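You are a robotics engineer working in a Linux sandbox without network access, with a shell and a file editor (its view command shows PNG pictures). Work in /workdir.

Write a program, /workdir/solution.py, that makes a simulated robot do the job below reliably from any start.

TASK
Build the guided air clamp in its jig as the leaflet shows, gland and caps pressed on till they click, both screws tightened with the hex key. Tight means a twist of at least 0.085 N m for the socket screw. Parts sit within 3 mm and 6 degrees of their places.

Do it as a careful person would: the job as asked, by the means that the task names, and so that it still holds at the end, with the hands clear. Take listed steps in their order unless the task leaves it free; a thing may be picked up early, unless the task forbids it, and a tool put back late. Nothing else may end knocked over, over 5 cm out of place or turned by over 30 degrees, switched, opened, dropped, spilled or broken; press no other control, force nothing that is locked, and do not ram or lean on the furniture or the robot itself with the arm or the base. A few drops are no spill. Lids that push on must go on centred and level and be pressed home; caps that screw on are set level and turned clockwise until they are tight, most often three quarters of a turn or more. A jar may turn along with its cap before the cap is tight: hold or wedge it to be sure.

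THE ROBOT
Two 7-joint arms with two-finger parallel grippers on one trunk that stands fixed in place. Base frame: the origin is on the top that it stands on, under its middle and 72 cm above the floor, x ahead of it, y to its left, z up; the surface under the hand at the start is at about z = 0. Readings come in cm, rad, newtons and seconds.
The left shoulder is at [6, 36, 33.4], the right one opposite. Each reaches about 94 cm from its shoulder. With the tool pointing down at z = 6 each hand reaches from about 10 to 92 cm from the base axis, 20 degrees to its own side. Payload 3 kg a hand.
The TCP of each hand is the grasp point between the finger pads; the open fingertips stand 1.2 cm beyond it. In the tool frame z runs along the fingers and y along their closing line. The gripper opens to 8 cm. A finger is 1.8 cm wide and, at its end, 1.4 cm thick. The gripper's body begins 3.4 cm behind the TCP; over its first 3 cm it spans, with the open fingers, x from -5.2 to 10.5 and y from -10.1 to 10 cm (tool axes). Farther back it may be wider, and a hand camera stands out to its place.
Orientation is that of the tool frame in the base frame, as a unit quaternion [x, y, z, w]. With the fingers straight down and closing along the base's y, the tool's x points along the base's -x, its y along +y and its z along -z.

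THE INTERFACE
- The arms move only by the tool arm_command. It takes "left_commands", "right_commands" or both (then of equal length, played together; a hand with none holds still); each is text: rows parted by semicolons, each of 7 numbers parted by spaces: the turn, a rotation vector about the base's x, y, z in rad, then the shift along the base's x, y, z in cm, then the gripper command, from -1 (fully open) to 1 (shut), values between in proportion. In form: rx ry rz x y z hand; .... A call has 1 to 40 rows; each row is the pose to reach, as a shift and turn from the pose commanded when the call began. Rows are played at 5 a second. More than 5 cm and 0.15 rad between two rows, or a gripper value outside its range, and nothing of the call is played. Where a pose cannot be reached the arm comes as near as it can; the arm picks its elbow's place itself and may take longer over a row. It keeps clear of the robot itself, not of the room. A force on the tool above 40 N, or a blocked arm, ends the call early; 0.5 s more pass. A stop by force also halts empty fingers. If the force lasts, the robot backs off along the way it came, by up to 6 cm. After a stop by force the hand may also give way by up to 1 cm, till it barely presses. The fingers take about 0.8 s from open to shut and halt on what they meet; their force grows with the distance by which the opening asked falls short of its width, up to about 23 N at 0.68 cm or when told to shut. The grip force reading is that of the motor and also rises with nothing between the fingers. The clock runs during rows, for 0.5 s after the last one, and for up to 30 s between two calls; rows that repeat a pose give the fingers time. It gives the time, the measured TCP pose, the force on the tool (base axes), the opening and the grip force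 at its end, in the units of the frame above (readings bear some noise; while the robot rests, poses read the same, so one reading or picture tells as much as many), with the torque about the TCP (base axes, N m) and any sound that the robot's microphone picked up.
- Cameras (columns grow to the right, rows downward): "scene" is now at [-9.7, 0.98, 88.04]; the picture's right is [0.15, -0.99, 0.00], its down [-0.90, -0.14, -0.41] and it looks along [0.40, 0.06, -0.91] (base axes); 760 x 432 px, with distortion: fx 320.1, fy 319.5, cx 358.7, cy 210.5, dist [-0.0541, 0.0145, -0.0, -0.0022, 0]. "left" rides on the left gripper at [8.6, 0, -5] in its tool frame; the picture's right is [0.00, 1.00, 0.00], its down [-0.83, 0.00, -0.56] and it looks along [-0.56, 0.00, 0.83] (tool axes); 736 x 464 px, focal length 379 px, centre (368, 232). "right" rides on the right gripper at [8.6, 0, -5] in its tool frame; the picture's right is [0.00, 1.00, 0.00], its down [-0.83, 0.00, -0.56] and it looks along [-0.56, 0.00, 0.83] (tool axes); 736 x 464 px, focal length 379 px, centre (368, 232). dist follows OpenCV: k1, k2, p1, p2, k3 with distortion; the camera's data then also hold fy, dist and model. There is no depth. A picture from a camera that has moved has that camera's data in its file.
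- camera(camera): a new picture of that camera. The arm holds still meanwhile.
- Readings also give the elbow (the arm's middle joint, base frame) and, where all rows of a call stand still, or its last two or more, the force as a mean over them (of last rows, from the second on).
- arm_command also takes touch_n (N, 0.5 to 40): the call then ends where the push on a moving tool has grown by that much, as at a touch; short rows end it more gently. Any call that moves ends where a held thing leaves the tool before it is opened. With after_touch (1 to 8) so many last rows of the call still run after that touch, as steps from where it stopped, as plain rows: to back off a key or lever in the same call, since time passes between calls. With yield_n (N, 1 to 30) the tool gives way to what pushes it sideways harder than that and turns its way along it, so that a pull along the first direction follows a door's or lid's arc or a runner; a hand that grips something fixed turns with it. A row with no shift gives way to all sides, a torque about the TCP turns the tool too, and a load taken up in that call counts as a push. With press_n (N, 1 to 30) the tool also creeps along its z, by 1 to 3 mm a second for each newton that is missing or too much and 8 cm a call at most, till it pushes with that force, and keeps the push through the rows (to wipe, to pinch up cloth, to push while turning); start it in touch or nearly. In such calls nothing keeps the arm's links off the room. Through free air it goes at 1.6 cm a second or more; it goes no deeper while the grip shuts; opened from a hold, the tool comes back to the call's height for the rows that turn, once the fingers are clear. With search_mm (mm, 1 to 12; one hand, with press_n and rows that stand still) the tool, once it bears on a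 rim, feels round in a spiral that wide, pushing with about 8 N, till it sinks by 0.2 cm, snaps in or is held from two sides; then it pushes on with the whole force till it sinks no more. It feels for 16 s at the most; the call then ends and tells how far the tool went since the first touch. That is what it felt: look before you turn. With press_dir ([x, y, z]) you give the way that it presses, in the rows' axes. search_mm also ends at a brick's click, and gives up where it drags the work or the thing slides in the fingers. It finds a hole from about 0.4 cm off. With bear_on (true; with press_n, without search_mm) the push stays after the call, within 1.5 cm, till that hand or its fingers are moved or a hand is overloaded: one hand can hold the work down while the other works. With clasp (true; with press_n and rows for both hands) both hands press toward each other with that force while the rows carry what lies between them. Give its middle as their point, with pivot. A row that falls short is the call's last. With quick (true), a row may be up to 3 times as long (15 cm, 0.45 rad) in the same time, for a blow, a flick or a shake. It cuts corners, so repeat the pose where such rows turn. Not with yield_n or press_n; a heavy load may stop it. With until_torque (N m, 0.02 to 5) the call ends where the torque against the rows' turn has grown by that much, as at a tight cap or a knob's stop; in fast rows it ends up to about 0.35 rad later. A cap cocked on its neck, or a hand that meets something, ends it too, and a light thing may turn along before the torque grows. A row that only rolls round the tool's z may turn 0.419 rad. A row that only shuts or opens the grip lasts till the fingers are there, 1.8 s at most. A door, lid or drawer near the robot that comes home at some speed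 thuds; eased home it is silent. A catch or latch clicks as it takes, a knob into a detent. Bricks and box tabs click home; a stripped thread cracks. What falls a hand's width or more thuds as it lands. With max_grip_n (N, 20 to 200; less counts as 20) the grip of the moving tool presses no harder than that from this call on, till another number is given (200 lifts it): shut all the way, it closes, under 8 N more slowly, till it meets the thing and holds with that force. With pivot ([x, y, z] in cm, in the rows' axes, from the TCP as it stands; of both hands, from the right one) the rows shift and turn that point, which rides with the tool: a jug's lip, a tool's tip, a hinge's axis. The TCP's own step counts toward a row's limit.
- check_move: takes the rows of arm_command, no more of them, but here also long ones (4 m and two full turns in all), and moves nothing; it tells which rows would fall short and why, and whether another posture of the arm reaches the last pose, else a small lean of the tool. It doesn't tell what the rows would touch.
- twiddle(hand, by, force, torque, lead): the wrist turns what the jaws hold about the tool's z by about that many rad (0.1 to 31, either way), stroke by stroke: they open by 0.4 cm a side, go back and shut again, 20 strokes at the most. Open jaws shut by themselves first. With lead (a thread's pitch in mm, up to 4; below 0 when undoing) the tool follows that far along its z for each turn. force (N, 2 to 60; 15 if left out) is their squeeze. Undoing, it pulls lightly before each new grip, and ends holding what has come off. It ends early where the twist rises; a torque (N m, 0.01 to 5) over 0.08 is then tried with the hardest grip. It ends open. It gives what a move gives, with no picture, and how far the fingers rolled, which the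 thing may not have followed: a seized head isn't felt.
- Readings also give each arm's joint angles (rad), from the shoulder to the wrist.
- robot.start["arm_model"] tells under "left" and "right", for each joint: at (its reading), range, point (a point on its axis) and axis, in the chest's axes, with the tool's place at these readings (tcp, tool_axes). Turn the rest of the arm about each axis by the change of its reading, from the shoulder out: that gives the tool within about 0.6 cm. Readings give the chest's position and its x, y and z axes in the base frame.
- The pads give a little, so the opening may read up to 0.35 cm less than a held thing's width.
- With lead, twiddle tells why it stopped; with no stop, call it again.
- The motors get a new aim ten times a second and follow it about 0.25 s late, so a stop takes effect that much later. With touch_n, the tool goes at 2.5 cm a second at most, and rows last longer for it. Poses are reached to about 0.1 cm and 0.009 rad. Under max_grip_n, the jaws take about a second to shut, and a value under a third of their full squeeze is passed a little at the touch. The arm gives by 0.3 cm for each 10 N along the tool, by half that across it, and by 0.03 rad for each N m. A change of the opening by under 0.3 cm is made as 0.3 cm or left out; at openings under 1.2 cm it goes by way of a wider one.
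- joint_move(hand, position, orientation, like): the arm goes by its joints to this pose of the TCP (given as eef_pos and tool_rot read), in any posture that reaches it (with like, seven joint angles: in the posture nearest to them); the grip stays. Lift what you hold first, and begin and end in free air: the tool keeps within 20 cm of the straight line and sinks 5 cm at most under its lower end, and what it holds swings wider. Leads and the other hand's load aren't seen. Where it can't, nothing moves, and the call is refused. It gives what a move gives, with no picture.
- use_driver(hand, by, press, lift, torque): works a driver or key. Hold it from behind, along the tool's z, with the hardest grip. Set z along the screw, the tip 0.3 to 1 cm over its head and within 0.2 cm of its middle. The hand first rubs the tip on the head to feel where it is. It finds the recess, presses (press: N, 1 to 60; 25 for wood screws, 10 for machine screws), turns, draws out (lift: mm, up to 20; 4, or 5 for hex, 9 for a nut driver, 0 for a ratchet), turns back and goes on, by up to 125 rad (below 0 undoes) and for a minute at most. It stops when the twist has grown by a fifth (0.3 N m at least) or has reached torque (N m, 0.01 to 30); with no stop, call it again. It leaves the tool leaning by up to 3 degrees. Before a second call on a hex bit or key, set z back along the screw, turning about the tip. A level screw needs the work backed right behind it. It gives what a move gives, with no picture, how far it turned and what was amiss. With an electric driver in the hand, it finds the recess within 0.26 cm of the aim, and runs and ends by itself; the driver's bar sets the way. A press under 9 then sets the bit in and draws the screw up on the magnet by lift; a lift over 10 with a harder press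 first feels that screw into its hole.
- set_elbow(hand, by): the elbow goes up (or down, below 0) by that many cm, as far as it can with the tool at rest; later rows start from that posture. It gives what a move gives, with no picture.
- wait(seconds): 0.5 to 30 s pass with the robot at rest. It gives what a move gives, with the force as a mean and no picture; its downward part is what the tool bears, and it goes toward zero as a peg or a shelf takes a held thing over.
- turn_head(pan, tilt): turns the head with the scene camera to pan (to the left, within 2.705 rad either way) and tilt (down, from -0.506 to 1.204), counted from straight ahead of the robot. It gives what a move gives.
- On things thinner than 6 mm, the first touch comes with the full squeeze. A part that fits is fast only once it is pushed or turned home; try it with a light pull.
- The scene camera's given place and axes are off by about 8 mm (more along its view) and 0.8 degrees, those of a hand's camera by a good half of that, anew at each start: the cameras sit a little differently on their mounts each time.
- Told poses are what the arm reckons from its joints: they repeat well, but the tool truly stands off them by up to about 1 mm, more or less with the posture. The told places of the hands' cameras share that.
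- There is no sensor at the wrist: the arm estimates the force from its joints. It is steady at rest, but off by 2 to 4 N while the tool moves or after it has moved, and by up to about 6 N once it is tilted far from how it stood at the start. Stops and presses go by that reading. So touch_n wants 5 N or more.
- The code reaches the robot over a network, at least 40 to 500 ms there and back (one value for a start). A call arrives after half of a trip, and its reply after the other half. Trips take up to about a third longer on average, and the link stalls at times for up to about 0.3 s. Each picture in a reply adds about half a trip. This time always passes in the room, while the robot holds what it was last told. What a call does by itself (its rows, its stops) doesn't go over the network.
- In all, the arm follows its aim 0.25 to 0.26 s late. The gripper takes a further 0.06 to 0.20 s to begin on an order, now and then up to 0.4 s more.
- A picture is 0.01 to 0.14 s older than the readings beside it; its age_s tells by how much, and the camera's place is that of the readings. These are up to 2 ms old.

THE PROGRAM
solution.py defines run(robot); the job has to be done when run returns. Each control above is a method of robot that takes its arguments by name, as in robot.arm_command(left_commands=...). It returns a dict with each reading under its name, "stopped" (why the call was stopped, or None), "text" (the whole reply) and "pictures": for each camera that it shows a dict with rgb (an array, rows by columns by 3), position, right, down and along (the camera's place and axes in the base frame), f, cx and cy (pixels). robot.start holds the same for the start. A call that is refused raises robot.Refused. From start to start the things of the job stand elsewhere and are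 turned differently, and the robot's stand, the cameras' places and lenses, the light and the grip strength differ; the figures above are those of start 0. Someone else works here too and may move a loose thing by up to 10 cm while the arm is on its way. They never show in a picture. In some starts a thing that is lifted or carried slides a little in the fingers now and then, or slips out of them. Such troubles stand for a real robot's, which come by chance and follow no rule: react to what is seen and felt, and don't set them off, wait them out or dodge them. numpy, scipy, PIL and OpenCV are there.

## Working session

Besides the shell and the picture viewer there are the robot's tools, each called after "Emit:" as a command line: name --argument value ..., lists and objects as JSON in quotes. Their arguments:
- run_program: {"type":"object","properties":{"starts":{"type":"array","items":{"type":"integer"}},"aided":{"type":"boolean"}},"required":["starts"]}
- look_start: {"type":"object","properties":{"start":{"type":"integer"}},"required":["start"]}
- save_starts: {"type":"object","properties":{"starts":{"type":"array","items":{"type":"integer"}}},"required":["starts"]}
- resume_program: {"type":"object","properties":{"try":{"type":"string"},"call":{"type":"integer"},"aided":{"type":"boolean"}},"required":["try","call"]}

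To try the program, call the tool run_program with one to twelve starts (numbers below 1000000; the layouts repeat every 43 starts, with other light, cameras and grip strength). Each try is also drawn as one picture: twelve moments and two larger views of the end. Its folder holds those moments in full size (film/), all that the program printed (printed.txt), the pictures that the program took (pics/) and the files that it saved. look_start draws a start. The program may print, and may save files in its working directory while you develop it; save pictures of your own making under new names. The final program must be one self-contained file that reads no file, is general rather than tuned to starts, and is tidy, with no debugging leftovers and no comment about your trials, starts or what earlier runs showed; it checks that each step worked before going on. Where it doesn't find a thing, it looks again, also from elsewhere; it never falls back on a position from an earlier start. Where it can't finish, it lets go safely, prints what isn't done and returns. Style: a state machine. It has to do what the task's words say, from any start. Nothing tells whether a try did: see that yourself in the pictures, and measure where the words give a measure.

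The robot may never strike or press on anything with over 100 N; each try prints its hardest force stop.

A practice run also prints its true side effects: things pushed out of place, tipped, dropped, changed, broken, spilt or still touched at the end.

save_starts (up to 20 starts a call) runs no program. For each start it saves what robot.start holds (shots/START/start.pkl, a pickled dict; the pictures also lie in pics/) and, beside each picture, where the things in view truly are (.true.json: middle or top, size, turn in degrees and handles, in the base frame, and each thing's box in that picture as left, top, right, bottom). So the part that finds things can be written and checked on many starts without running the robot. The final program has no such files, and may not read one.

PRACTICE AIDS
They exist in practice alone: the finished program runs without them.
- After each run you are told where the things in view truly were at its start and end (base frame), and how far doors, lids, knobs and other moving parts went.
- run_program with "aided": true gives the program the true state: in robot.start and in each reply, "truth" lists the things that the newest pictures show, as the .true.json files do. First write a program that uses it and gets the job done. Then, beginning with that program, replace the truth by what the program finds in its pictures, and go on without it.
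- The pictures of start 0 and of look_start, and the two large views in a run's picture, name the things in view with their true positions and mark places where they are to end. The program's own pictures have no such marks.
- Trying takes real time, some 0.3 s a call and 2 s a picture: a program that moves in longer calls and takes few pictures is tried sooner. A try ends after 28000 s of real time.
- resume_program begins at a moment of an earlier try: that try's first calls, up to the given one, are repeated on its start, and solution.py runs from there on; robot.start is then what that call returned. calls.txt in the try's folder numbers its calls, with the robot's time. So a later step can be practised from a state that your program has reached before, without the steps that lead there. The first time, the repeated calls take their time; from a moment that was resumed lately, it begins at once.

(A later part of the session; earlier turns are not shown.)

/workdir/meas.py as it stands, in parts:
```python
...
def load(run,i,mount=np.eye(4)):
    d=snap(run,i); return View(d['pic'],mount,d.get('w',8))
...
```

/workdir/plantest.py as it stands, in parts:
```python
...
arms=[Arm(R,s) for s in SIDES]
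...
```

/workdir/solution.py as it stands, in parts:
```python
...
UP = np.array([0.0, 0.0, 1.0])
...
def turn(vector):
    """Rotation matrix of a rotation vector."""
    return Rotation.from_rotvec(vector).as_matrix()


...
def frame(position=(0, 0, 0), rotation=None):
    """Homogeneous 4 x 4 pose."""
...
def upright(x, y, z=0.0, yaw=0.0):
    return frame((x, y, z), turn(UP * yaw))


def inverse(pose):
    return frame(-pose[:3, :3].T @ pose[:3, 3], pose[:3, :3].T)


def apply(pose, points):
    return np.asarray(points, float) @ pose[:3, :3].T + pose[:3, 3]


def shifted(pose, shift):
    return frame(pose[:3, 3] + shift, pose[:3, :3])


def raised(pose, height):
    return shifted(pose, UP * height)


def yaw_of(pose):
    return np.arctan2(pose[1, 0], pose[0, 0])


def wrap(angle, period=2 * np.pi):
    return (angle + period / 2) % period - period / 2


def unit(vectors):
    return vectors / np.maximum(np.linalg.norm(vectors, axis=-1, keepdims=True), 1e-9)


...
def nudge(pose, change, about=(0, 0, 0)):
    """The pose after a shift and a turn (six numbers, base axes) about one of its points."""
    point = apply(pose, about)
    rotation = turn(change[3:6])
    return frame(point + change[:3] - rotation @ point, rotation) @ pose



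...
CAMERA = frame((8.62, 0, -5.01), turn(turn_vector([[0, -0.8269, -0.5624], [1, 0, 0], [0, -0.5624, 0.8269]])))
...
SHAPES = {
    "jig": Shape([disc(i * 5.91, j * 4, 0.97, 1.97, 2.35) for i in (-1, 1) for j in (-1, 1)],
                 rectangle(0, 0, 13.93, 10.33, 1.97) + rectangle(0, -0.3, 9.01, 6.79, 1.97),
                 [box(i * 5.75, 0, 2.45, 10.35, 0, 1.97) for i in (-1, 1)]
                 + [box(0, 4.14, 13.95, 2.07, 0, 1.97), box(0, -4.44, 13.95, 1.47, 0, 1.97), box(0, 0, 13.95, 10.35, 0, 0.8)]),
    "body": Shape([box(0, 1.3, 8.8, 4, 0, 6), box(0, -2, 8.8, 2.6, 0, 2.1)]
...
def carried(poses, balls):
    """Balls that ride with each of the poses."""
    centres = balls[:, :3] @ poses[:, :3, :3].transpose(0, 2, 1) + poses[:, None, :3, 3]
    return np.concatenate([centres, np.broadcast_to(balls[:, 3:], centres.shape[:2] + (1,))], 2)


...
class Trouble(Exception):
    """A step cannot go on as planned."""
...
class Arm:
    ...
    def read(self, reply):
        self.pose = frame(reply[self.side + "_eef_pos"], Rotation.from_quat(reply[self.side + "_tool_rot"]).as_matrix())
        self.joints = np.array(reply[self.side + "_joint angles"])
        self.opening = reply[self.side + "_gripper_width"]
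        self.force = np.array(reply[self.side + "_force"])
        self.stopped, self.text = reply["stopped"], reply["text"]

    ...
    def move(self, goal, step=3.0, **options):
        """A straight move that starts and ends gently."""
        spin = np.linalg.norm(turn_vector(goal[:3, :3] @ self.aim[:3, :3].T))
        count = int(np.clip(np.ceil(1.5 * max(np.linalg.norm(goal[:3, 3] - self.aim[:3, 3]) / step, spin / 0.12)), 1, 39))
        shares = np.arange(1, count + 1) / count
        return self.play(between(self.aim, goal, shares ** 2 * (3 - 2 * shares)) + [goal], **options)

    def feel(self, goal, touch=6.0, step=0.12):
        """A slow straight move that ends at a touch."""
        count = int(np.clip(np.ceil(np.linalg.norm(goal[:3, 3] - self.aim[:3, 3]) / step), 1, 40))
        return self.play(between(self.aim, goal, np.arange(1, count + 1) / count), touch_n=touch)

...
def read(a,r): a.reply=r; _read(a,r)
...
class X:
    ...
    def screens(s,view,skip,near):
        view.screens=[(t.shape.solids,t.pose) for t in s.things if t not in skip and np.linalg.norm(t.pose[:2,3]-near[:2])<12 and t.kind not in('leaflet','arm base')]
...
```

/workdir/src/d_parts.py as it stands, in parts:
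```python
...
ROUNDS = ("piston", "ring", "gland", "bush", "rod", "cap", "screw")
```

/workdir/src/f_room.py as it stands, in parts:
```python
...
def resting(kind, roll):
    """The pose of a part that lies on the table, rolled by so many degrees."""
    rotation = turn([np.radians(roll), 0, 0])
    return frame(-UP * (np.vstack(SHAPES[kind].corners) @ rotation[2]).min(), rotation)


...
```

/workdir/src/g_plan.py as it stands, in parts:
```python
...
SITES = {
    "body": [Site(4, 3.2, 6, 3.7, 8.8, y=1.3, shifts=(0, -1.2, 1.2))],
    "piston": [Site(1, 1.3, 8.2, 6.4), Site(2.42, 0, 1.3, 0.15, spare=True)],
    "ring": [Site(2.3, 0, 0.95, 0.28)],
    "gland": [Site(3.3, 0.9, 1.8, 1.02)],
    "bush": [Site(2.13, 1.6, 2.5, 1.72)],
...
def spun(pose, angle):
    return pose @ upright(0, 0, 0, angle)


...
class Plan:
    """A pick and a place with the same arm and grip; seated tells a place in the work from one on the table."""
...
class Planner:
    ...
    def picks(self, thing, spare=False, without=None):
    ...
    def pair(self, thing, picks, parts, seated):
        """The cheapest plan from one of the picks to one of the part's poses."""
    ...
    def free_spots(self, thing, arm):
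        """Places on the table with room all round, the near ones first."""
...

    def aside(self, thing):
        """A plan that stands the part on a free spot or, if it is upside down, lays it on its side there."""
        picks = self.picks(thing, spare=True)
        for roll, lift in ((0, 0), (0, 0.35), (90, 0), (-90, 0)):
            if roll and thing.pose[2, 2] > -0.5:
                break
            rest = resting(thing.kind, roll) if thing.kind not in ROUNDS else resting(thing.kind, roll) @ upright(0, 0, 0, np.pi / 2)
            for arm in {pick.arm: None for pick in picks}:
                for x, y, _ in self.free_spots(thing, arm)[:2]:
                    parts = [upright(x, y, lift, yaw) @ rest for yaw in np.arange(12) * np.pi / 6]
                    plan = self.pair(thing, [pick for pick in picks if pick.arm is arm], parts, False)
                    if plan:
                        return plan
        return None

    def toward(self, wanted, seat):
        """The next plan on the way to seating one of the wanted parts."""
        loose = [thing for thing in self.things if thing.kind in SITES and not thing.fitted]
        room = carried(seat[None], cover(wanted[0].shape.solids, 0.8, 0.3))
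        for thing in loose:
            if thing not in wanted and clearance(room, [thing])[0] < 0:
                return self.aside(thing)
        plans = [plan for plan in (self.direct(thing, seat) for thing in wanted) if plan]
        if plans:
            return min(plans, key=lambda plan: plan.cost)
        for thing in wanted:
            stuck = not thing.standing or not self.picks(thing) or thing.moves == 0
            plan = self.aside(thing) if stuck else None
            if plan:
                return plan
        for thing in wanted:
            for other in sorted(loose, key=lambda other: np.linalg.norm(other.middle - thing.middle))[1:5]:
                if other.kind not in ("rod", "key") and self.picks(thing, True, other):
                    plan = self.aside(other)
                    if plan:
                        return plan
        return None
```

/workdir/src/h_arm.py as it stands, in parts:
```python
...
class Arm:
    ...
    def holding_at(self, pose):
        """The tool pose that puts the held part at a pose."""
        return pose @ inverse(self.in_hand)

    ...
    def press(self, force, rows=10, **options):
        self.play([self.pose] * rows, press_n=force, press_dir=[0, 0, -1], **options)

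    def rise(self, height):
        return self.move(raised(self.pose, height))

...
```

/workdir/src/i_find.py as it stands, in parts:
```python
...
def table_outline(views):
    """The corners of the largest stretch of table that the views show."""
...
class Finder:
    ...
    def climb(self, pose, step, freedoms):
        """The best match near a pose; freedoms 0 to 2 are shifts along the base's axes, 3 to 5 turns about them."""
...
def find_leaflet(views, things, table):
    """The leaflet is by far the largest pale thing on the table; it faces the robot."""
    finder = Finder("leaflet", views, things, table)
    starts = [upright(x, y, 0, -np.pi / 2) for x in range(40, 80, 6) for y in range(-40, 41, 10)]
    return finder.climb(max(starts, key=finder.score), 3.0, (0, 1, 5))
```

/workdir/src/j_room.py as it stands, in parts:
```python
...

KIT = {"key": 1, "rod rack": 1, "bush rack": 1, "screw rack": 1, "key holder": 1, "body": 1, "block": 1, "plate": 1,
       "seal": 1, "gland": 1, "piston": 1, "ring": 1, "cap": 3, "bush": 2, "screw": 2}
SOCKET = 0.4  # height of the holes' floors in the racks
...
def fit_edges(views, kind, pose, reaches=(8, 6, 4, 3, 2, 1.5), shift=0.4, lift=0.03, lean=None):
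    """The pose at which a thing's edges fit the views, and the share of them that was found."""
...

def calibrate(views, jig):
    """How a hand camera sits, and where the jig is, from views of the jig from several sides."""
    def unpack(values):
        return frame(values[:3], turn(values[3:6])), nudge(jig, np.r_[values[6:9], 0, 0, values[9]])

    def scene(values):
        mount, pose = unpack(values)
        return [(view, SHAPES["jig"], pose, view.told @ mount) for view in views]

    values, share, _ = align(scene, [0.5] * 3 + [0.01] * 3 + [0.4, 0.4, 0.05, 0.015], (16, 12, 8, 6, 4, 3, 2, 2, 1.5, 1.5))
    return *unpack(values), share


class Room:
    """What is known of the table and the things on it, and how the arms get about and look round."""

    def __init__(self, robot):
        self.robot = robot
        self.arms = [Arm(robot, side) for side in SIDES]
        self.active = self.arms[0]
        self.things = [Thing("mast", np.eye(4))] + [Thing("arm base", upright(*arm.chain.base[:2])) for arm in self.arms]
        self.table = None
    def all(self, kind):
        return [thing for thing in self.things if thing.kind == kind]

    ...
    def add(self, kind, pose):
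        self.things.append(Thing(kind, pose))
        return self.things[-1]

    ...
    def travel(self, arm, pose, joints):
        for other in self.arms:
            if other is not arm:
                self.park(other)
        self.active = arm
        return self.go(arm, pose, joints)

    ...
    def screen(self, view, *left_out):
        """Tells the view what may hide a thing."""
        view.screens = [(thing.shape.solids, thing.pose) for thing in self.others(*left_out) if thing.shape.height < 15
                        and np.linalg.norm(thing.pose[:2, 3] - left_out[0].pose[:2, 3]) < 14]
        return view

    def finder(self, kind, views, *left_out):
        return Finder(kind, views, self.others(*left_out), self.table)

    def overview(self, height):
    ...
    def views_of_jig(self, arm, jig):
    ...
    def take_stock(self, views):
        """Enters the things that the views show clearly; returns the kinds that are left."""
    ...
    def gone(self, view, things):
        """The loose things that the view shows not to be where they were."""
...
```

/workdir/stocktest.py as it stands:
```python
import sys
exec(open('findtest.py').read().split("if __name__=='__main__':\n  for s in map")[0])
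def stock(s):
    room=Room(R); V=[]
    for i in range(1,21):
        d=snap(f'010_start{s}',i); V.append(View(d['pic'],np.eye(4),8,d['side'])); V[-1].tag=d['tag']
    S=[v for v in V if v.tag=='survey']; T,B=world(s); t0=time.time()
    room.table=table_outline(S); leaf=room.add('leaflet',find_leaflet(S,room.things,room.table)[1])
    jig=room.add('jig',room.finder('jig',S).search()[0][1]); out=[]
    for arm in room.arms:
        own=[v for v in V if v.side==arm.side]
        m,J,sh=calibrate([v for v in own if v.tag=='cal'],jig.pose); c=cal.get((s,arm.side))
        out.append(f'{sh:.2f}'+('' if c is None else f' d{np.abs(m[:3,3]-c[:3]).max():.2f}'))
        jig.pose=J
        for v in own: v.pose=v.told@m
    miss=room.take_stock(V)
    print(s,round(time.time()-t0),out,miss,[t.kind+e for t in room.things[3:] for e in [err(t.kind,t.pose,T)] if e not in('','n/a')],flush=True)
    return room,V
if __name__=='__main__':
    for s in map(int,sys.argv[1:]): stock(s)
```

```bash
cd /workdir && python - <<'EOF'
p='/workdir/src/j_room.py'; s=open(p).read()
a=s.index('def calibrate'); b=s.index('class Room')
s=s[:a]+'''def calibrate(views, jig):
    """How a hand camera sits, where the jig is and how well that fits, from views of the jig from several sides."""
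    def unpack(values):
        return frame(guess + values[:3], turn(values[3:6])), nudge(jig, np.r_[values[6:9], 0, 0, values[9]])

    def scene(values):
        mount, pose = unpack(values)
        return [(view, SHAPES["jig"], pose, view.told @ mount) for view in views]

    fits = []
    for guess in np.vstack([np.zeros(3), 0.6 * np.eye(3)[::-1], -0.6 * np.eye(3)[::-1]]):
        values, share, _ = align(scene, [0.5] * 3 + [0.01] * 3 + [0.4, 0.4, 0.05, 0.015], (16, 12, 8, 6, 4, 3, 2, 2, 1.5, 1.5))
        fits.append((*unpack(values), share))
        if share > 0.78:
            break
    return max(fits, key=lambda fit: fit[2])


'''+s[b:]
open(p,'w').write(s)
EOF
cat > src/k_job.py <<'EOF'


# ----------------------------------------------------------------- the job

class Step:
    """A part, the place in the body's frame where it is let go, and the length of its way in."""

    def __init__(self, kind, seat, lead, clicks=False, falls=0.0):
        self.kind, self.seat, self.lead, self.clicks, self.falls = kind, upright(*seat), lead, clicks, falls
        self.name = "fit the " + kind
        self.tries = 0


class Tightening:
    """A screw to tighten, at its place in the body's frame."""

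    def __init__(self, x):
        self.kind, self.name, self.tries = "key", "tighten a screw", 0
        self.head = upright(x, -2, 5.85)


def leaflet_steps():
    stow = Step("key", (0, 0, SOCKET), 4.6)
    stow.name = "put the key back"
    return ([Step("body", (0, 0, 0), 1.2), Step("piston", (0, 1.3, 0.8), 5.2), Step("ring", (0, 1.3, 5.8), 5.4, falls=3.7),
             Step("gland", (0, 1.3, 5.1), 6.2, clicks=True)]
            + [Step("bush", (x, 1.3, 4.4), 1.6) for x in (3, -3)]
            + [Step("rod", (x, 1.3, 0.8), 6.1) for x in (3, -3)]
            + [Step("plate", (0, 1.3, 9), 2.2)]
            + [Step("cap", (x, 1.3, 10.2), 1.0, clicks=True) for x in (0, 3, -3)]
            + [Step("seal", (0, -2, 2.1), 0.9), Step("block", (0, -2, 2.8), 0.4)]
            + [Step("screw", (x, -2, 3.3), 1.3, falls=1.25) for x in (3, -3)]
            + [Tightening(x) for x in (3, -3)] + [stow])


BODY_IN_JIG = upright(0, -0.3, 0.8)
TIGHT_TIP = 5.25  # the key's tip is below this height on the body once a screw is down
STROKE = 5 * np.pi / 3
MAX_TRIES = 10


class Job:
    """The state machine: each state does its piece of work and returns the next state."""

    def __init__(self, robot):
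        self.robot, self.room = robot, Room(robot)
        self.steps = leaflet_steps()
        self.lost = []  # kinds to look for, each with its last known place
        self.plan = None
        self.misses = 0

    @property
    def step(self):
        return self.steps[0]

    @property
    def arm(self):
        return self.room.active

    @property
    def base(self):
        """The thing that the step's part goes into, and the frame of its seat."""
        if self.step.kind == "key" and isinstance(self.step, Step):
            holder = self.room.all("key holder")[0]
            return holder, holder.pose
        jig = self.room.all("jig")[0]
        return jig if self.step.kind == "body" else self.room.all("body")[0], jig.pose @ BODY_IN_JIG

    def run(self, state):
        while state:
            try:
                state = state()
            except Dropped:
                state = self.note_drop
            except (Trouble, self.robot.Refused) as trouble:
                print("Trouble: %s." % trouble)
                self.step.tries += 1
                state = None if state == self.give_up else self.back_off if self.step.tries < MAX_TRIES else self.give_up

    # Taking stock

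    def survey(self):
        room = self.room
        for arm in room.arms:
            arm.move(raised(arm.pose, max(0, 38 - arm.pose[2, 3])))
        for height in (42, 50):
            views = room.overview(height)
            room.table = table_outline(views)
            leaflet = room.add("leaflet", find_leaflet(views, room.things, room.table)[1])
            matches = room.finder("jig", views).search()
            if matches and matches[0][0] > 0.5:
                break
            room.things.remove(leaflet)
        else:
            return self.give_up
        jig = room.add("jig", upright(*matches[0][1][:2, 3], 0, wrap(yaw_of(matches[0][1]) + np.pi / 2, np.pi) - np.pi / 2))
        for arm in room.arms[::-1]:
            close = room.views_of_jig(arm, jig)
            arm.mount, pose, share = calibrate(close, jig.pose)
            jig.pose = pose if share > 0.6 else jig.pose
            views += close
            for view in views:
                if view.side == arm.side:
                    view.pose = view.told @ arm.mount
        leaflet.pose = room.finder("leaflet", views[:8], leaflet).climb(leaflet.pose, 0.5, (0, 1, 5))[1]
        for kind in room.take_stock(views):
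            if not room.seek(kind, jig.middle, views, 12):
                self.lost.append((kind, jig.middle))
        for rack in room.all("rod rack"):
            for x in (-3, 3):
                room.add("rod", rack.pose @ upright(x, 0, SOCKET))
        return self.choose

    def lose(self, things):
        for thing in things:
            self.room.things.remove(thing)
            self.lost.append((thing.kind, thing.middle))
        return self.search

    def search(self):
        """Looks for what has been moved or has fallen."""
        self.lost = [(kind, near) for kind, near in self.lost if not self.room.seek(kind, near)]
        return self.choose

    def note_drop(self):
        arm = self.arm
        thing, arm.held = arm.held, None
        print("The %s slipped out of the fingers." % thing.kind)
        thing.pose = upright(*arm.load[:2, 3])
        self.lose([thing])
        return self.back_off

    def back_off(self):
        """Takes the hand up out of the way."""
        arm = self.arm
        if not arm.held and arm.width < 1:
            arm.grip(min(8, arm.opening + 0.8))
        if arm.pose[2, 3] < 20:
            arm.rise(22 - arm.pose[2, 3])
        return self.put_down if arm.held else self.search

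    # Fetching a part

    def choose(self):
        if not self.steps:
            return self.finish
        step = self.step
        step.tries += 1
        wanted = [thing for thing in self.room.all(step.kind) if not thing.fitted]
        if not wanted or step.tries > MAX_TRIES:
            return self.give_up
        if isinstance(step, Tightening) and not wanted[0].standing:
            self.steps.insert(0, leaflet_steps()[-1])
            return self.choose
        seat = self.base[1] @ (raised(step.head, 0.6) if isinstance(step, Tightening) else step.seat)
        self.plan = Planner(self.room).toward(wanted, seat)
        return self.approach if self.plan else self.give_up

    def approach(self):
        room, arm, pick, thing = self.room, self.plan.arm, self.plan.pick, self.plan.thing
        if not room.travel(arm, pick.hover, pick.above) or not arm.reaches(pick.tool):
            arm.shunned.append(pick.tool)
            return self.choose
        near = [other for other in room.things if other.kind in SITES and not other.fitted
                and np.linalg.norm(other.middle - thing.middle) < 18]
        moved = room.gone(arm.look(), near)
        return self.lose(moved) if moved else self.grasp

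    def sight(self, thing):
        """Fits the thing in a new picture; tells whether it is there."""
        view = self.room.screen(self.arm.look(), thing)
        fits = [fit_edges([view], thing.kind, thing.pose)]
        if fits[0][1] < 0.7:
            fits.append(fit_edges([view], thing.kind, thing.pose, (24, 16, 12, 8, 6, 4, 3, 2, 1.5), 0.6))
        pose, share = max(fits, key=lambda fit: fit[1])
        if share > 0.45:
            thing.pose = pose
        return share > 0.45

    def grasp(self):
        arm, grip, thing = self.arm, self.plan.grip, self.plan.thing
        thing.pose = self.plan.pick.part
        arm.width = grip.opening
        tips = carried(self.plan.pick.tool[None], grip.fingers)[0, :, 2].min()
        top = apply(thing.pose, np.vstack(thing.shape.corners))[:, 2].max()
        if not arm.move(raised(self.plan.pick.tool, max(2.0, top - tips + 1))) or not self.sight(thing):
            self.lose([thing])
            return self.back_off
        if grip.width > 7:
            self.straddle(thing, grip)
        else:
            tool = thing.pose @ grip.tool
            arm.move(raised(tool, 0.8), touch_n=8) and arm.feel(tool, 8, 0.2)
            if np.linalg.norm(arm.pose[:3, 3] - tool[:3, 3]) > 0.3:
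                arm.shunned.append(tool)
                self.lose([thing])
                return self.back_off
        arm.grip(0)
        if not -0.4 < arm.opening - grip.width < 0.2 + 2 * grip.spare:
            self.lose([thing])
            return self.back_off
        arm.held, arm.in_hand = thing, inverse(arm.pose) @ thing.pose
        arm.in_hand[1, 3] = inverse(grip.tool)[1, 3]
        self.misses = 0
        return self.lift

    def straddle(self, thing, grip):
        """Gets the open fingers round a part as long as they are wide: one tip goes down first and nudges it along."""
        arm = self.arm

        def leaning(angle, slide, height):
            tip = np.array([4 * side, 0, 0.08])
            rotation = turn([0, angle * side, 0])
            return thing.pose @ frame(tip - rotation @ tip + (slide * side, 0, height), rotation) @ grip.tool

        for side in (1, -1) * 3:
            for _ in range(6):
                if arm.opening < 7.995:
                    arm.grip(7)
                    arm.grip(8)
            arm.move(leaning(0.055, 0.25, 0.9))
            arm.play([leaning(0.055, 0.25, 0.6)] + [leaning(0.055, 0.25 - 0.1 * k, 0.33) for k in (0, 0, 1, 2, 3, 4)]
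                     + [leaning(0.055 * (1 - k / 8), -0.15 - 0.006 * k, 0.33) for k in range(1, 9)]
                     + [leaning(0, -0.2, height) for height in (0.2, 0.1, 0, 0)], touch_n=25)
            if arm.pose[2, 3] - leaning(0, 0, 0)[2, 3] < 0.2:
                thing.pose = thing.pose @ frame((-0.2 * side, 0, 0))
                return
            arm.move(leaning(0, 0, 2.5))
            if not self.sight(thing):
                break
        self.lose([thing])
        raise Trouble("the fingers do not go round the %s" % thing.kind)

    def lift(self):
        arm = self.arm
        if not arm.rise(self.plan.pick.hover[2, 3] - arm.pose[2, 3]):
            raise Trouble("the %s does not come free" % arm.held.kind)
        return self.carry

    def carry(self):
        arm, place = self.arm, self.plan.place
        if not self.room.travel(arm, place.hover, place.above) or not arm.reaches(place.tool):
            arm.shunned.append(place.tool)
            return self.put_down
        if not self.plan.seated:
            return self.set_down
        return self.aim_key if isinstance(self.step, Tightening) else self.insert

    # Putting a part aside

    def put_down(self):
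        """Finds a free spot for the held part."""
        arm, plan = self.arm, self.plan
        self.plan = Planner(self.room).onto_table(arm.held, [plan.pick], arm.held.kind == "key") or plan
        return self.carry if self.plan is not plan else self.give_up

    def set_down(self):
        arm, thing, part = self.arm, self.arm.held, self.plan.place.part
        arm.move(arm.holding_at(raised(part, 2.5)))
        self.inspect(arm.look())
        arm.move(arm.holding_at(raised(part, 0.8)), touch_n=8)
        arm.feel(arm.holding_at(raised(part, -0.4)), 6, 0.1)
        thing.pose, thing.moves = shifted(arm.load, UP * (part[2, 3] - arm.load[2, 3])), thing.moves + 1
        self.let_go(-arm.pose[:3, 2] * (1, 1, 0))
        there = self.sight(thing)
        arm.rise(self.plan.place.hover[2, 3] - arm.pose[2, 3])
        return self.choose if there else self.lose([thing])

    def let_go(self, away):
        """Opens and goes up; fingers that cannot open wider than the part first slide off it sideways."""
        arm = self.arm
        arm.held = None
        arm.grip(self.plan.grip.opening)
        if self.plan.grip.width > 7:
            arm.feel(shifted(arm.pose, unit(away) * 2.6), 15, 0.15)
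            arm.move(shifted(arm.pose, unit(away) * 1.4 + UP * 2))
        else:
            arm.rise(3)

    # Fitting a part

    def inspect(self, view):
        """Measures how the part sits in the fingers, where it may have slid or turned."""
        arm = self.arm
        view.screens = []
        down = view.tool[2, :3] * (-1, 0, -1)
        fits = []
        for slide, pitch in ((0, 0), (0.3, 0), (0, 0.1), (0, -0.1), (0.65, 0), (0.3, 0.2), (0.3, -0.2)):
            start = frame(down * slide, turn([0, pitch, 0])) @ arm.in_hand
            values, share, _ = align(
                lambda change: [(view, arm.held.shape, view.tool @ frame(change[:3], turn(change[3:])) @ start, view.pose)],
                [0.15, 0.03, 0.15, 0.005, 0.05, 0.005], (8, 6, 4, 3, 2, 1.5, 1.5))
            fits.append((share - 0.06 * len(fits[:1]), frame(values[:3], turn(values[3:])) @ start))
            if share > 0.8:
                break
        share, pose = max(fits, key=lambda fit: fit[0])
        if share > 0.4:
            arm.in_hand = pose

    def measure_base(self, view):
        """The small move that takes the work from where it is thought to be to where the view shows it."""
        arm, (base, _) = self.arm, self.base
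        self.room.screen(view, base, arm.held)
        if arm.held:
            view.screens.append((arm.held.shape.solids, view.tool @ arm.in_hand))
        middle, fits = UP * base.shape.height, []
        for reaches in ((6, 4, 3, 2, 1.5, 1.5), (16, 12, 8, 6, 4, 3, 2, 1.5)):
            fits.append(align(lambda change: [(view, base.shape, nudge(base.pose, change, middle), view.pose)],
                              [0.15, 0.15, 0.08, 0.003, 0.003, 0.015], reaches))
            if fits[-1][1] > 0.7:
                break
        values, share, _ = max(fits, key=lambda fit: fit[1])
        return nudge(base.pose, values * (share > 0.4), middle) @ inverse(base.pose)

    def insert(self):
        arm, step, part = self.arm, self.step, self.plan.place.part
        beside_tower = step.kind in ("seal", "block")
        over = shifted(part, UP * 2.5 - 4 * self.base[1][:3, 1]) if beside_tower else raised(part, step.lead + 1.1)
        if not arm.move(arm.holding_at(over)):
            raise Trouble("something is in the way of the %s" % step.kind)
        view = arm.look()
        self.inspect(view)
        part = self.measure_base(view) @ part
        if step.kind in ROUNDS:
            part = spun(part, yaw_of(inverse(part) @ arm.load))
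        if beside_tower:
            arm.move(arm.holding_at(raised(part, 2.5)))
        seat = self.seat = arm.holding_at(part)
        free = arm.move(raised(seat, step.lead + 0.3))
        if free and step.lead > 1.8:
            free = arm.feel(raised(seat, step.lead - 1.2))
        if free:
            arm.feel(raised(seat, -0.35 * (step.kind != "screw")), 6 + 2 * (step.lead > 1.8), 0.1 + 0.1 * (step.lead > 1.8))
        slack = 0.6 if step.clicks else 0.32
        for _ in range(2):
            if arm.pose[2, 3] - seat[2, 3] > slack and step.kind != "screw":
                arm.press(10, search_mm=3)
        if arm.pose[2, 3] - seat[2, 3] < slack:
            return self.click if step.clicks else self.release
        self.misses += 1
        arm.rise(seat[2, 3] + step.lead + 2.5 - arm.pose[2, 3])
        if self.misses >= 3:
            raise Trouble("the %s does not go in" % step.kind)
        return self.insert

    def click(self):
        arm = self.arm
        for force in (28, 30):
            arm.sounds.clear()
            arm.press(force)
            if "snap" in "".join(arm.sounds):
                return self.release
        return self.press_with_fingertips

    def press_with_fingertips(self):
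        """Lets the part go and presses on its top: on a cap's middle, or on both sides of the piston rod."""
        arm, step, thing = self.arm, self.step, self.arm.held
        part = arm.load
        self.let_go(UP)
        arm.grip(1.3 if step.kind == "gland" else 0)
        tips = carried(arm.pose[None], self.plan.grip.fingers)[0]
        tips = tips[tips[:, 2] < tips[:, 2].min() + 0.1, :3].mean(0)
        arm.move(shifted(arm.pose, apply(part, UP * thing.shape.height) + UP * 0.5 - tips))
        arm.sounds.clear()
        arm.press(30, 15)
        arm.rise(3)
        if "snap" not in "".join(arm.sounds):
            print("The %s was pressed home, but no click was heard." % step.kind)
        return self.check_seat

    def release(self):
        self.let_go(-self.base[1][:3, 1])
        return self.check_seat

    def check_seat(self):
        arm, step, thing = self.arm, self.step, self.plan.thing
        thing.pose = raised(self.plan.place.part, -step.falls)
        view = arm.look()
        true = self.measure_base(view) @ thing.pose
        self.room.screen(view, thing)
        pose, share = fit_edges([view], thing.kind, true, (6, 4, 3, 2, 1.5), 0.08, 0.15)
        arm.rise(self.plan.place.hover[2, 3] - arm.pose[2, 3])
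        self.seen = share, pose[:3, 3] - true[:3, 3]
        thing.fitted = step.kind != "key"
        self.steps.pop(0)
        return self.choose

    # Tightening

    def aim_key(self):
        """Brings the key's tip over the screw's head, with the wrist turned back for a stroke."""
        arm, (_, body) = self.arm, self.base
        head = (body @ self.step.head)[:3, 3]
        arm.move(arm.holding_at(upright(*(head + UP * 1.6), yaw_of(arm.load))))
        room_back = arm.joints[6] - arm.chain.low[6] - 0.2
        facing = wrap(yaw_of(body) - np.pi / 2 - np.arctan2(*(arm.pose @ CAMERA)[1::-1, 3] - arm.pose[1::-1, 3]))
        turns = [angle for angle in facing + np.array([0, -2 * np.pi, 2 * np.pi]) if room_back - STROKE < angle < room_back]
        self.roll(turns[0] if turns else np.clip(facing, room_back - STROKE, room_back))
        view = arm.look()
        self.inspect(view)
        body = self.measure_base(view) @ body
        self.floor = body[2, 3]
        self.head = (body @ self.step.head)[:3, 3]
        arm.move(arm.holding_at(upright(*(self.head + UP * 0.6), yaw_of(arm.load))))
        self.depths = []
        return self.stroke

    def roll(self, angle, pace=0.4, **options):
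        """Turns the key about the upright line through its tip."""
        arm = self.arm
        for step in (pace, 0.145):
            shares = np.linspace(0, 1, int(np.ceil(abs(angle) / step)) + 1)[1:]
            poses = [nudge(arm.pose, np.r_[0, 0, 0, UP * angle * share], arm.in_hand[:3, 3]) for share in shares]
            try:
                return arm.play(poses + poses[-1:] * (not options), **options) if poses else True
            except self.robot.Refused:
                continue
        raise Trouble("the wrist does not turn")

    def draw_out(self):
        """Eases the key and lifts it out of the socket."""
        arm = self.arm
        for ease in (0.12, 0.1, -0.3, 0.2):
            self.roll(ease, 0.06)
            if arm.feel(raised(arm.pose, self.head[2] + 0.5 - arm.load[2, 3]), 8, 0.25) \
                    or arm.load[2, 3] > self.head[2] + 0.3:
                return
        raise Trouble("the key sticks in the screw")

    def stroke(self):
        arm = self.arm
        self.roll(arm.joints[6] - arm.chain.low[6] - 0.2)
        tip = upright(*self.head[:2], arm.load[2, 3], yaw_of(arm.load))
        arm.move(arm.holding_at(tip))
        arm.feel(arm.holding_at(upright(*self.head[:2], self.head[2] - 1.4, yaw_of(tip))), 5, 0.2)
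        nearly_down = bool(self.depths) and min(self.depths) < TIGHT_TIP - 0.2
        free = self.roll(-STROKE, 0.14 if nearly_down else 0.4, press_n=6, until_torque=0.4)
        depth = arm.load[2, 3] - self.floor
        tight = not free and depth < TIGHT_TIP and self.confirm_tight()
        self.draw_out()
        self.depths.append(depth)
        if tight:
            self.steps.pop(0)
            return self.next_with_key
        if len(self.depths) > 3 and min(self.depths[-3:]) > min(self.depths[:-3]) - 0.04 \
                or len(self.depths) > 1 and min(self.depths) > 5.7:
            self.step.tries += 1
            return self.aim_key if self.step.tries < MAX_TRIES else self.give_up
        return self.stroke

    def confirm_tight(self):
        """After easing off, a slow turn must meet the same hard stop."""
        self.roll(0.3, 0.1)
        return not self.roll(-0.7, 0.05, press_n=6, until_torque=0.35)

    def next_with_key(self):
        arm = self.arm
        arm.rise(7)
        if isinstance(self.step, Tightening):
            arm.move(shifted(arm.pose, ((self.base[1] @ self.step.head)[:3, 3] - arm.load[:3, 3]) * (1, 1, 0)))
            return self.aim_key
        pick = self.plan.pick
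        self.plan = Plan(arm.held, pick, pick, True)
        return self.carry

    # Ending

    def finish(self):
        print("The clamp is built, both screws are tight and the key is back in its holder.")

    def give_up(self):
        arm = self.arm
        print("Not done: %s." % ", ".join(step.name for step in self.steps))
        if arm.held:
            arm.feel(raised(arm.pose, -arm.load[2, 3] - 1), 6, 0.6)
            arm.held = None
            arm.grip(min(8, arm.opening + 1))
        arm.rise(max(0, 26 - arm.pose[2, 3]))


def run(robot):
    job = Job(robot)
    job.run(job.survey)
EOF
python - <<'EOF'
p='/workdir/src/g_plan.py'; s=open(p).read()
a=s.index('    def aside(self'); b=s.index('    def toward')
s=s[:a]+'''    def onto_table(self, thing, picks, flat=False):
        """A plan that stands the part on a free spot or, failing that, lays it on its side there."""
        for roll, lift in ((0, 0), (0, 0.35), (90, 0), (-90, 0))[2 * flat:]:
            rest = resting(thing.kind, roll)
            if thing.kind in ROUNDS:
                rest = spun(rest, np.pi / 2)
            for arm in {pick.arm: None for pick in picks}:
                for x, y, _ in self.free_spots(thing, arm)[:2]:
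                    parts = [upright(x, y, lift, yaw) @ rest for yaw in np.arange(12) * np.pi / 6]
                    plan = self.pair(thing, [pick for pick in picks if pick.arm is arm], parts, False)
                    if plan:
                        return plan
        return None

    def aside(self, thing):
        return self.onto_table(thing, self.picks(thing, spare=True))

'''+s[b:]
open(p,'w').write(s)
EOF
cat > src/x_dev.py <<'EOF'


import pickle, os, time, builtins, traceback, base64, sys
np.set_printoptions(precision=2,suppress=True,linewidth=200)
LOG=open('log.txt','w')
def log(*a): builtins.print(*a,file=LOG,flush=True)
def print(*a): builtins.print(*a); log('PRINT',*a)
NAMES={'cylinder body':'body','piston':'piston','bumper ring':'ring','rod gland':'gland','guide bush':'bush','guide rod':'rod','push plate':'plate','lock cap':'cap','seal plate':'seal','port block':'block','socket screw':'screw','tee handle hex key':'key','leaflet':'leaflet'}
D={'calls':0,'clock':0,'n':0,'job':None,'truth':[],'view':None}
class Spy:
    def __init__(s,r): s.r=r; s.start=r.start; s.Refused=r.Refused
    def __getattr__(s,k):
        f=getattr(s.r,k)
        def g(**o):
            try: r=f(**o)
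            except s.Refused as e:
                log('      REFUSED',k,str(e)[:150]); raise
            finally: D['calls']+=1
            D['clock']=r.get('clock',D['clock']); D['reply']=r
            if k=='camera': D['truth']=r.get('truth',[])
            if k=='check_move' and 'short' in r['text']: log('      CHECK',r['text'][:170])
            return r
        return g
_play=Arm.play
def play(a,poses,**o):
    try: return _play(a,poses,**o)
    finally:
        r=D['reply']; e=a.pose[:3,3]-poses[-1][:3,3]
        if a.stopped or r.get('heard') or 'press_n' in o or np.linalg.norm(e)>.3 or abs(a.opening-getattr(a,'lw',8))>.12 and a.width==0:
            log(f'      [{len(poses)} {" ".join(f"{k[:6]}={v}" for k,v in o.items() if k!="press_dir")}] z={a.pose[2,3]:.2f} err',e,'f',a.force,'w',a.opening,a.stopped[:60],r.get('heard',''),('T %s'%r[a.side+'_ft_torque'][2]) if 'until_torque' in o else '')
        a.lw=a.opening
Arm.play=play
_look=Arm.look
def look(a):
    v=_look(a); D['n']+=1; v.n=D['n']; D['view']=v
    job=D['job']
    pickle.dump({'jpg':cv2.imencode('.png',v.rgb[:,:,::-1].astype(np.uint8))[1],'told':v.told,'mount':a.mount,'w':v.opening,'side':a.side,'truth':D['truth'],'f':v.focal,'c':v.centre,
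       'things':[(t.kind,t.pose,t.fitted) for t in job.room.things if t is not a.held],'held':a.held and (a.held.kind,a.in_hand),'table':job.room.table},open(f'v{v.n:03d}.pkl','wb'))
    return v
Arm.look=look
_align=align
def align(scene,spread,reaches=(4,3,2,1.5,1.5)):
    r=_align(scene,spread,reaches); who=sys._getframe(1).f_code.co_name; up=sys._getframe(2).f_code.co_name
    if who in('inspect','measure_base','calibrate') or up in('sight','check_seat'):
        items=scene(r[0]); v=items[-1][0]
        log(f'      {who if who!="fit_edges" else up} v{v.n}',r[0][:3],np.degrees(r[0][3:6]).round(1),f'{r[1]:.2f}/{r[2]}')
        if len(items)==1:
            k=next(k for k,s in SHAPES.items() if s is items[0][1]); pickle.dump((k,items[0][2],r[1],v.screens),open(f'v{v.n:03d}.fit','ab'))
    return r
def against_truth(t):
    c=[u for u in D['truth'] if NAMES.get(u['name'])==t.kind]
    if not c: return ''
    u=min(c,key=lambda u:np.linalg.norm(u['centre']-t.middle)); return f"TRUE {u['centre']} tilt {u['tilt']} yaw {u['yaw']}"
_seek=Room.seek
def seek(room,kind,near,*a):
    t=_seek(room,kind,near,*a)
    log('   SEEK',kind,near,'->',t and (t.middle,'tilt',round(np.degrees(np.arccos(t.pose[2,2].clip(-1,1)))),against_truth(t)),f'v{D["n"]}')
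    return t
Room.seek=seek
def save(job):
    r=job.room
    pickle.dump({'mounts':[a.mount for a in r.arms],'things':[(t.kind,t.pose,t.fitted) for t in r.things],'table':r.table,'left':len(job.steps),'lost':job.lost,'active':r.arms.index(r.active)},open(f's{D["calls"]:04d}.pkl','wb'))
def watch(name):
    f=getattr(Job,name)
    def g(job):
        if name=='choose': save(job)
        if name not in('lift','carry','release','approach'): log(f'{name} call {D["calls"]} t={D["clock"]:.0f}',job.steps[0].kind if name=='choose' and job.steps else '')
        n=f(job)
        if name=='choose' and n and n.__name__=='approach':
            p=job.plan; log('   PLAN',p.thing.kind,p.arm.side,'seat' if p.seated else f'aside {p.place.part[:3,3]}',f'c{p.cost:.1f} tilt',round(np.degrees(np.arcsin(p.pick.tool[2,0]))),'from',p.thing.middle,'grip',p.grip.tool[:3,3],'w',p.grip.width)
        if name=='insert' and job.arm.held: log(f'      height {job.arm.pose[2,3]-job.seat[2,3]:.2f}')
        if name=='stroke': log(f'      depth {job.depths[-1]:.2f}')
        if name=='survey': log('   STOCK lost',job.lost)
        return n
    g.__name__=name; setattr(Job,name,g)
for name in [k for k,v in vars(Job).items() if callable(v) and v.__code__.co_argcount==1 and k not in('draw_out','confirm_tight')]: watch(name)
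STATE=None
def run(robot):
    job=D['job']=Job(Spy(robot)); first=job.survey
    if STATE:
        r=job.room; r.things[:]=[]; r.table=STATE['table']; job.steps=job.steps[-STATE['left']:]; job.lost=STATE['lost']; r.active=r.arms[STATE['active']]; first=job.choose
        for a,m in zip(r.arms,STATE['mounts']): a.mount=m; a.width=min(8,a.opening)
        for k,p,f in STATE['things']: r.add(k,p).fitted=f
    try: job.run(first)
    except Exception: print(traceback.format_exc())
    log('END',D['clock'])
EOF
cat > mk.py <<'EOF'
import sys,pickle,base64
PARTS=('a_geom','b_shape','c_view','d_parts','e_kin','f_room','g_plan','h_arm','i_find','j_room','k_job')
src=''.join(open(f'/workdir/src/{f}.py').read() for f in PARTS)
args=sys.argv[1:]
if 'final' not in args:
    src+=open('/workdir/src/x_dev.py').read()
    for a in args:
        if a.endswith('.pkl'): src+='\nSTATE=pickle.loads(base64.b64decode(%r))\n'%base64.b64encode(open(a,'rb').read()).decode()
        elif a.endswith('.py'): src+=open(a).read()
open('/workdir/solution.py','w').write(src); compile(src,'s','exec')
EOF
python mk.py && python -m pyflakes solution.py 2>&1 | head; python stocktest.py 13
```

```text
python3.13: No module named pyflakes
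13 24 ['0.90 d0.02', '0.90 d0.01'] [] []
```

Emit:
run_program --starts '[5,8]' --aided true

```text
start 5: the program ran to its end; ended at 129 s after 58 calls; force stops 0; side effects: cyl body is still touched; picture: runs/032_start5/film.png
truly, at the start (base frame, cm): cylinder body middle [51.8, 31.8, 3.0], turned -113.0 degrees; piston middle [26.6, 20.3, 5.2], turned -92.0 degrees; bumper ring middle [30.0, 33.7, 0.5], turned -153.0 degrees; guide bush middle [23.1, 7.6, 1.3], turned -37.0 degrees; guide rod middle [44.0, 25.5, 5.6], turned -90.0 degrees; guide bush middle [43.1, -0.6, 1.3], turned -19.0 degrees; guide rod middle [44.0, 19.5, 5.6], turned -90.0 degrees; push plate middle [33.4, -12.8, 0.6], turned 126.0 degrees; seal plate middle [37.5, -42.2, 0.4], turned 78.0 degrees; port block middle [51.2, -5.6, 1.5], turned 107.0 degrees; rod gland middle [33.0, 17.3, 0.9], turned -13.0 degrees; lock cap middle [20.0, -17.3, 0.8], turned -22.0 degrees; lock cap middle [31.0, -28.6, 0.8], turned 17.0 degrees; lock cap middle [28.4, -20.3, 0.8], turned -85.0 degrees; leaflet middle [66.8, -11.2, 13.3], turned -86.0 degrees; tee handle hex key middle [44.0, -27.0, 7.5], turned -90.0 degrees
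truly, at the end (base frame, cm): cylinder body middle [51.9, 31.8, 3.0], turned -113.0 degrees; piston middle [26.6, 20.3, 5.2], turned -92.0 degrees; bumper ring middle [30.0, 33.7, 0.5], turned -153.0 degrees; guide bush middle [23.1, 7.6, 1.3], turned -37.0 degrees; guide rod middle [44.0, 25.5, 5.6], turned -90.0 degrees; guide bush middle [43.1, -0.6, 1.3], turned -19.0 degrees; guide rod middle [44.0, 19.5, 5.6], turned -90.0 degrees; push plate middle [33.4, -12.8, 0.6], turned 126.0 degrees; seal plate middle [37.5, -42.2, 0.4], turned 78.0 degrees; port block middle [51.2, -5.6, 1.5], turned 107.0 degrees; rod gland middle [33.0, 17.3, 0.9], turned -13.0 degrees; lock cap middle [20.0, -17.3, 0.8], turned -22.0 degrees; lock cap middle [31.0, -28.6, 0.8], turned 17.0 degrees; lock cap middle [28.4, -20.3, 0.8], turned -85.0 degrees; leaflet middle [66.8, -11.2, 13.3], turned -86.0 degrees
Traceback (most recent call last):
  File "solution.py", line 1872, in run
    try: job.run(first)
         ~~~~~~~^^^^^^^
  File "solution.py", line 1377, in run
    state = state()
  File "solution.py", line 1856, in g
    n=f(job)
  File "solution.py", line 1503, in grasp
    arm.grip(0)
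    ~~~~~~~~^^^
  File "solution.py", line 804, in grip
    self.play([self.pose] * 3)
    ~~~~~~~~~^^^^^^^^^^^^^^^^^
  File "solution.py", line 1818, in play
    log(f'      [{len(poses)} {" ".join(f"{k[:6]}={v}" for k,v in o.items() if k!="press_dir")}] z={a.pose[2,3]:.2f} err',e,'f',a.force,'w',a.opening,a.stopped[:60],r.get('heard',''),('T %s'%r[a.side+'_ft_torque'][2]) if 'until_torque' in o else '')
                                                                                                                                ^^^^^^^
AttributeError: 'Arm' object has no attribute 'force'

start 8: the program ran to its end; ended at 134 s after 63 calls; force stops 0; side effects: cyl body is still touched; picture: runs/032_start8/film.png
truly, at the start (base frame, cm): cylinder body middle [18.3, 11.8, 3.0], turned -83.0 degrees; piston middle [27.4, 36.6, 5.2], turned -77.0 degrees; bumper ring middle [34.6, 35.1, 0.5], turned -164.0 degrees; guide bush middle [44.6, 7.4, 1.3], turned -69.0 degrees; guide rod middle [44.0, 35.5, 5.6], turned -90.0 degrees; guide bush middle [54.7, 28.0, 1.3], turned -102.0 degrees; guide rod middle [44.0, 29.5, 5.6], turned -90.0 degrees; push plate middle [27.4, -17.7, 0.6], turned -147.0 degrees; seal plate middle [17.9, -3.4, 0.4], turned -68.0 degrees; port block middle [31.7, -0.2, 1.5], turned 25.0 degrees; lock cap middle [33.8, 18.2, 0.8], turned -27.0 degrees; lock cap middle [38.9, 20.9, 0.8], turned 30.0 degrees; lock cap middle [40.6, 14.2, 0.8], turned -102.0 degrees; socket screw middle [53.1, 0.5, 1.9], turned -136.0 degrees; leaflet middle [68.5, 9.4, 13.3], turned -90.0 degrees; tee handle hex key middle [44.0, -17.0, 7.5], turned -90.0 degrees
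truly, at the end (base frame, cm): cylinder body middle [18.3, 11.8, 3.0], turned -83.0 degrees; piston middle [27.4, 36.6, 5.2], turned -77.0 degrees; guide bush middle [44.6, 7.4, 1.3], turned -69.0 degrees; guide rod middle [44.0, 35.5, 5.6], turned -90.0 degrees; guide bush middle [54.7, 28.0, 1.3], turned -102.0 degrees; guide rod middle [44.0, 29.5, 5.6], turned -90.0 degrees; push plate middle [27.4, -17.7, 0.6], turned -147.0 degrees; seal plate middle [17.9, -3.4, 0.4], turned -68.0 degrees; port block middle [31.7, -0.2, 1.5], turned 25.0 degrees; rod gland middle [22.1, 40.8, 0.9], turned 99.0 degrees; lock cap middle [33.8, 18.2, 0.8], turned -27.0 degrees; lock cap middle [38.9, 20.9, 0.8], turned 30.0 degrees; lock cap middle [40.6, 14.2, 0.8], turned -102.0 degrees; socket screw middle [29.3, 17.3, 1.9], turned -142.0 degrees
Traceback (most recent call last):
  File "solution.py", line 1872, in run
    try: job.run(first)
         ~~~~~~~^^^^^^^
  File "solution.py", line 1377, in run
    state = state()
  File "solution.py", line 1856, in g
    n=f(job)
  File "solution.py", line 1503, in grasp
    arm.grip(0)
    ~~~~~~~~^^^
  File "solution.py", line 804, in grip
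    self.play([self.pose] * 3)
    ~~~~~~~~~^^^^^^^^^^^^^^^^^
  File "solution.py", line 1818, in play
    log(f'      [{len(poses)} {" ".join(f"{k[:6]}={v}" for k,v in o.items() if k!="press_dir")}] z={a.pose[2,3]:.2f} err',e,'f',a.force,'w',a.opening,a.stopped[:60],r.get('heard',''),('T %s'%r[a.side+'_ft_torque'][2]) if 'until_torque' in o else '')
                                                                                                                                ^^^^^^^
AttributeError: 'Arm' object has no attribute 'force'
```

```bash
cd /workdir && sed -i "s/'f',a.force,/'f',r[a.side+'_force'],/" src/x_dev.py && python mk.py && wc -l src/[a-k]_*.py | tail -12 && cat runs/032_start5/log.txt
```

```text
   66 src/a_geom.py
  100 src/b_shape.py
  120 src/c_view.py
   51 src/d_parts.py
   63 src/e_kin.py
   93 src/f_room.py
  224 src/g_plan.py
  109 src/h_arm.py
  198 src/i_find.py
  281 src/j_room.py
  483 src/k_job.py
 1788 total
survey call 0 t=0 
      calibrate v14 [ 0.37 -0.18  1.01] [-0.1 -0.6 -0.1] 0.98/2122
      calibrate v20 [ 0.27 -0.2   0.31] [-0.4  0.   0.6] 0.99/2075
   STOCK lost []
choose call 50 t=98 body
   PLAN body left seat c0.2 tilt 20 from [51.92 31.94  3.04] grip [0.   1.3  5.14] w 4
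grasp call 53 t=119 
      sight v22 [-0.01  0.03 -0.03] [-0.   0.   0.3] 0.86/395
PRINT Traceback (most recent call last):
  File "solution.py", line 1872, in run
    try: job.run(first)
         ~~~~~~~^^^^^^^
  File "solution.py", line 1377, in run
    state = state()
  File "solution.py", line 1856, in g
    n=f(job)
  File "solution.py", line 1503, in grasp
    arm.grip(0)
    ~~~~~~~~^^^
  File "solution.py", line 804, in grip
    self.play([self.pose] * 3)
    ~~~~~~~~~^^^^^^^^^^^^^^^^^
  File "solution.py", line 1818, in play
    log(f'      [{len(poses)} {" ".join(f"{k[:6]}={v}" for k,v in o.items() if k!="press_dir")}] z={a.pose[2,3]:.2f} err',e,'f',a.force,'w',a.opening,a.stopped[:60],r.get('heard',''),('T %s'%r[a.side+'_ft_torque'][2]) if 'until_torque' in o else '')
                                                                                                                                ^^^^^^^
AttributeError: 'Arm' object has no attribute 'force'

END 128.9
```

Emit:
run_program --starts '[5,8]' --aided true

```text
start 5: the program ran to its end; ended at 1226 s after 671 calls; force stops 0; side effects: none; picture: runs/033_start5/film.png
truly, at the start (base frame, cm): cylinder body middle [51.8, 31.8, 3.0], turned -113.0 degrees; piston middle [26.6, 20.3, 5.2], turned -92.0 degrees; bumper ring middle [30.0, 33.7, 0.5], turned -153.0 degrees; guide bush middle [23.1, 7.6, 1.3], turned -37.0 degrees; guide rod middle [44.0, 25.5, 5.6], turned -90.0 degrees; guide bush middle [43.1, -0.6, 1.3], turned -19.0 degrees; guide rod middle [44.0, 19.5, 5.6], turned -90.0 degrees; push plate middle [33.4, -12.8, 0.6], turned 126.0 degrees; seal plate middle [37.5, -42.2, 0.4], turned 78.0 degrees; port block middle [51.2, -5.6, 1.5], turned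 107.0 degrees; rod gland middle [33.0, 17.3, 0.9], turned -13.0 degrees; lock cap middle [20.0, -17.3, 0.8], turned -22.0 degrees; lock cap middle [31.0, -28.6, 0.8], turned 17.0 degrees; lock cap middle [28.4, -20.3, 0.8], turned -85.0 degrees; leaflet middle [66.8, -11.2, 13.3], turned -86.0 degrees; tee handle hex key middle [44.0, -27.0, 7.5], turned -90.0 degrees
truly, at the end (base frame, cm): cylinder body middle [33.7, 0.1, 3.8], turned -90.0 degrees; guide bush middle [35.0, 3.0, 6.5], turned -30.0 degrees; guide bush middle [35.1, -3.0, 6.5], turned -68.0 degrees; push plate middle [35.0, 0.0, 10.4], turned 90.0 degrees; seal plate middle [31.6, 0.0, 3.4], turned -90.0 degrees; port block middle [31.7, 0.1, 5.2], turned 89.0 degrees; rod gland middle [35.0, 0.0, 6.9], turned -82.0 degrees; lock cap middle [35.0, 0.1, 11.8], turned 21.0 degrees; lock cap middle [35.0, 3.0, 11.8], turned 92.0 degrees; lock cap middle [35.1, -3.0, 11.8], turned -55.0 degrees; socket screw middle [31.7, 3.1, 4.8], turned -149.0 degrees; socket screw middle [31.7, -2.9, 4.7], turned 59.0 degrees; tee handle hex key middle [32.7, -1.6, 13.2], turned 59.0 degrees; leaflet middle [66.8, -11.2, 13.3], turned -86.0 degrees
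Not done: tighten a screw, tighten a screw, put the key back.

start 8: the program ran to its end; ended at 712 s after 429 calls; force stops 0; side effects: none; picture: runs/033_start8/film.png
truly, at the start (base frame, cm): cylinder body middle [18.3, 11.8, 3.0], turned -83.0 degrees; piston middle [27.4, 36.6, 5.2], turned -77.0 degrees; bumper ring middle [34.6, 35.1, 0.5], turned -164.0 degrees; guide bush middle [44.6, 7.4, 1.3], turned -69.0 degrees; guide rod middle [44.0, 35.5, 5.6], turned -90.0 degrees; guide bush middle [54.7, 28.0, 1.3], turned -102.0 degrees; guide rod middle [44.0, 29.5, 5.6], turned -90.0 degrees; push plate middle [27.4, -17.7, 0.6], turned -147.0 degrees; seal plate middle [17.9, -3.4, 0.4], turned -68.0 degrees; port block middle [31.7, -0.2, 1.5], turned 25.0 degrees; lock cap middle [33.8, 18.2, 0.8], turned -27.0 degrees; lock cap middle [38.9, 20.9, 0.8], turned 30.0 degrees; lock cap middle [40.6, 14.2, 0.8], turned -102.0 degrees; socket screw middle [53.1, 0.5, 1.9], turned -136.0 degrees; leaflet middle [68.5, 9.4, 13.3], turned -90.0 degrees; tee handle hex key middle [44.0, -17.0, 7.5], turned -90.0 degrees
truly, at the end (base frame, cm): cylinder body middle [33.8, 10.0, 3.8], turned -90.0 degrees; piston middle [35.1, 10.0, 6.8], turned -62.0 degrees; guide bush middle [35.0, 7.0, 6.5], turned -101.0 degrees; guide rod middle [35.1, 13.0, 6.8], turned -165.0 degrees; guide bush middle [35.1, 13.0, 6.5], turned 165.0 degrees; guide rod middle [35.0, 7.0, 6.8], turned -120.0 degrees; push plate middle [35.1, 9.9, 10.4], turned -90.0 degrees; seal plate middle [17.9, -3.4, 0.4], turned -68.0 degrees; port block middle [31.7, -0.2, 1.5], turned 25.0 degrees; rod gland middle [35.1, 10.0, 6.9], turned 81.0 degrees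; lock cap middle [33.8, 18.2, 0.8], turned -27.0 degrees; lock cap middle [38.9, 20.9, 0.8], turned 30.0 degrees; lock cap middle [40.6, 14.2, 0.8], turned -102.0 degrees; socket screw middle [29.3, 17.3, 1.9], turned -142.0 degrees; socket screw middle [53.1, 0.5, 1.9], turned -136.0 degrees; leaflet middle [68.5, 9.4, 13.3], turned -90.0 degrees
The plate slipped out of the fingers.
Not done: fit the cap, fit the cap, fit the cap, fit the seal, fit the block, fit the screw, fit the screw, tighten a screw, tighten a screw, put the key back.
```

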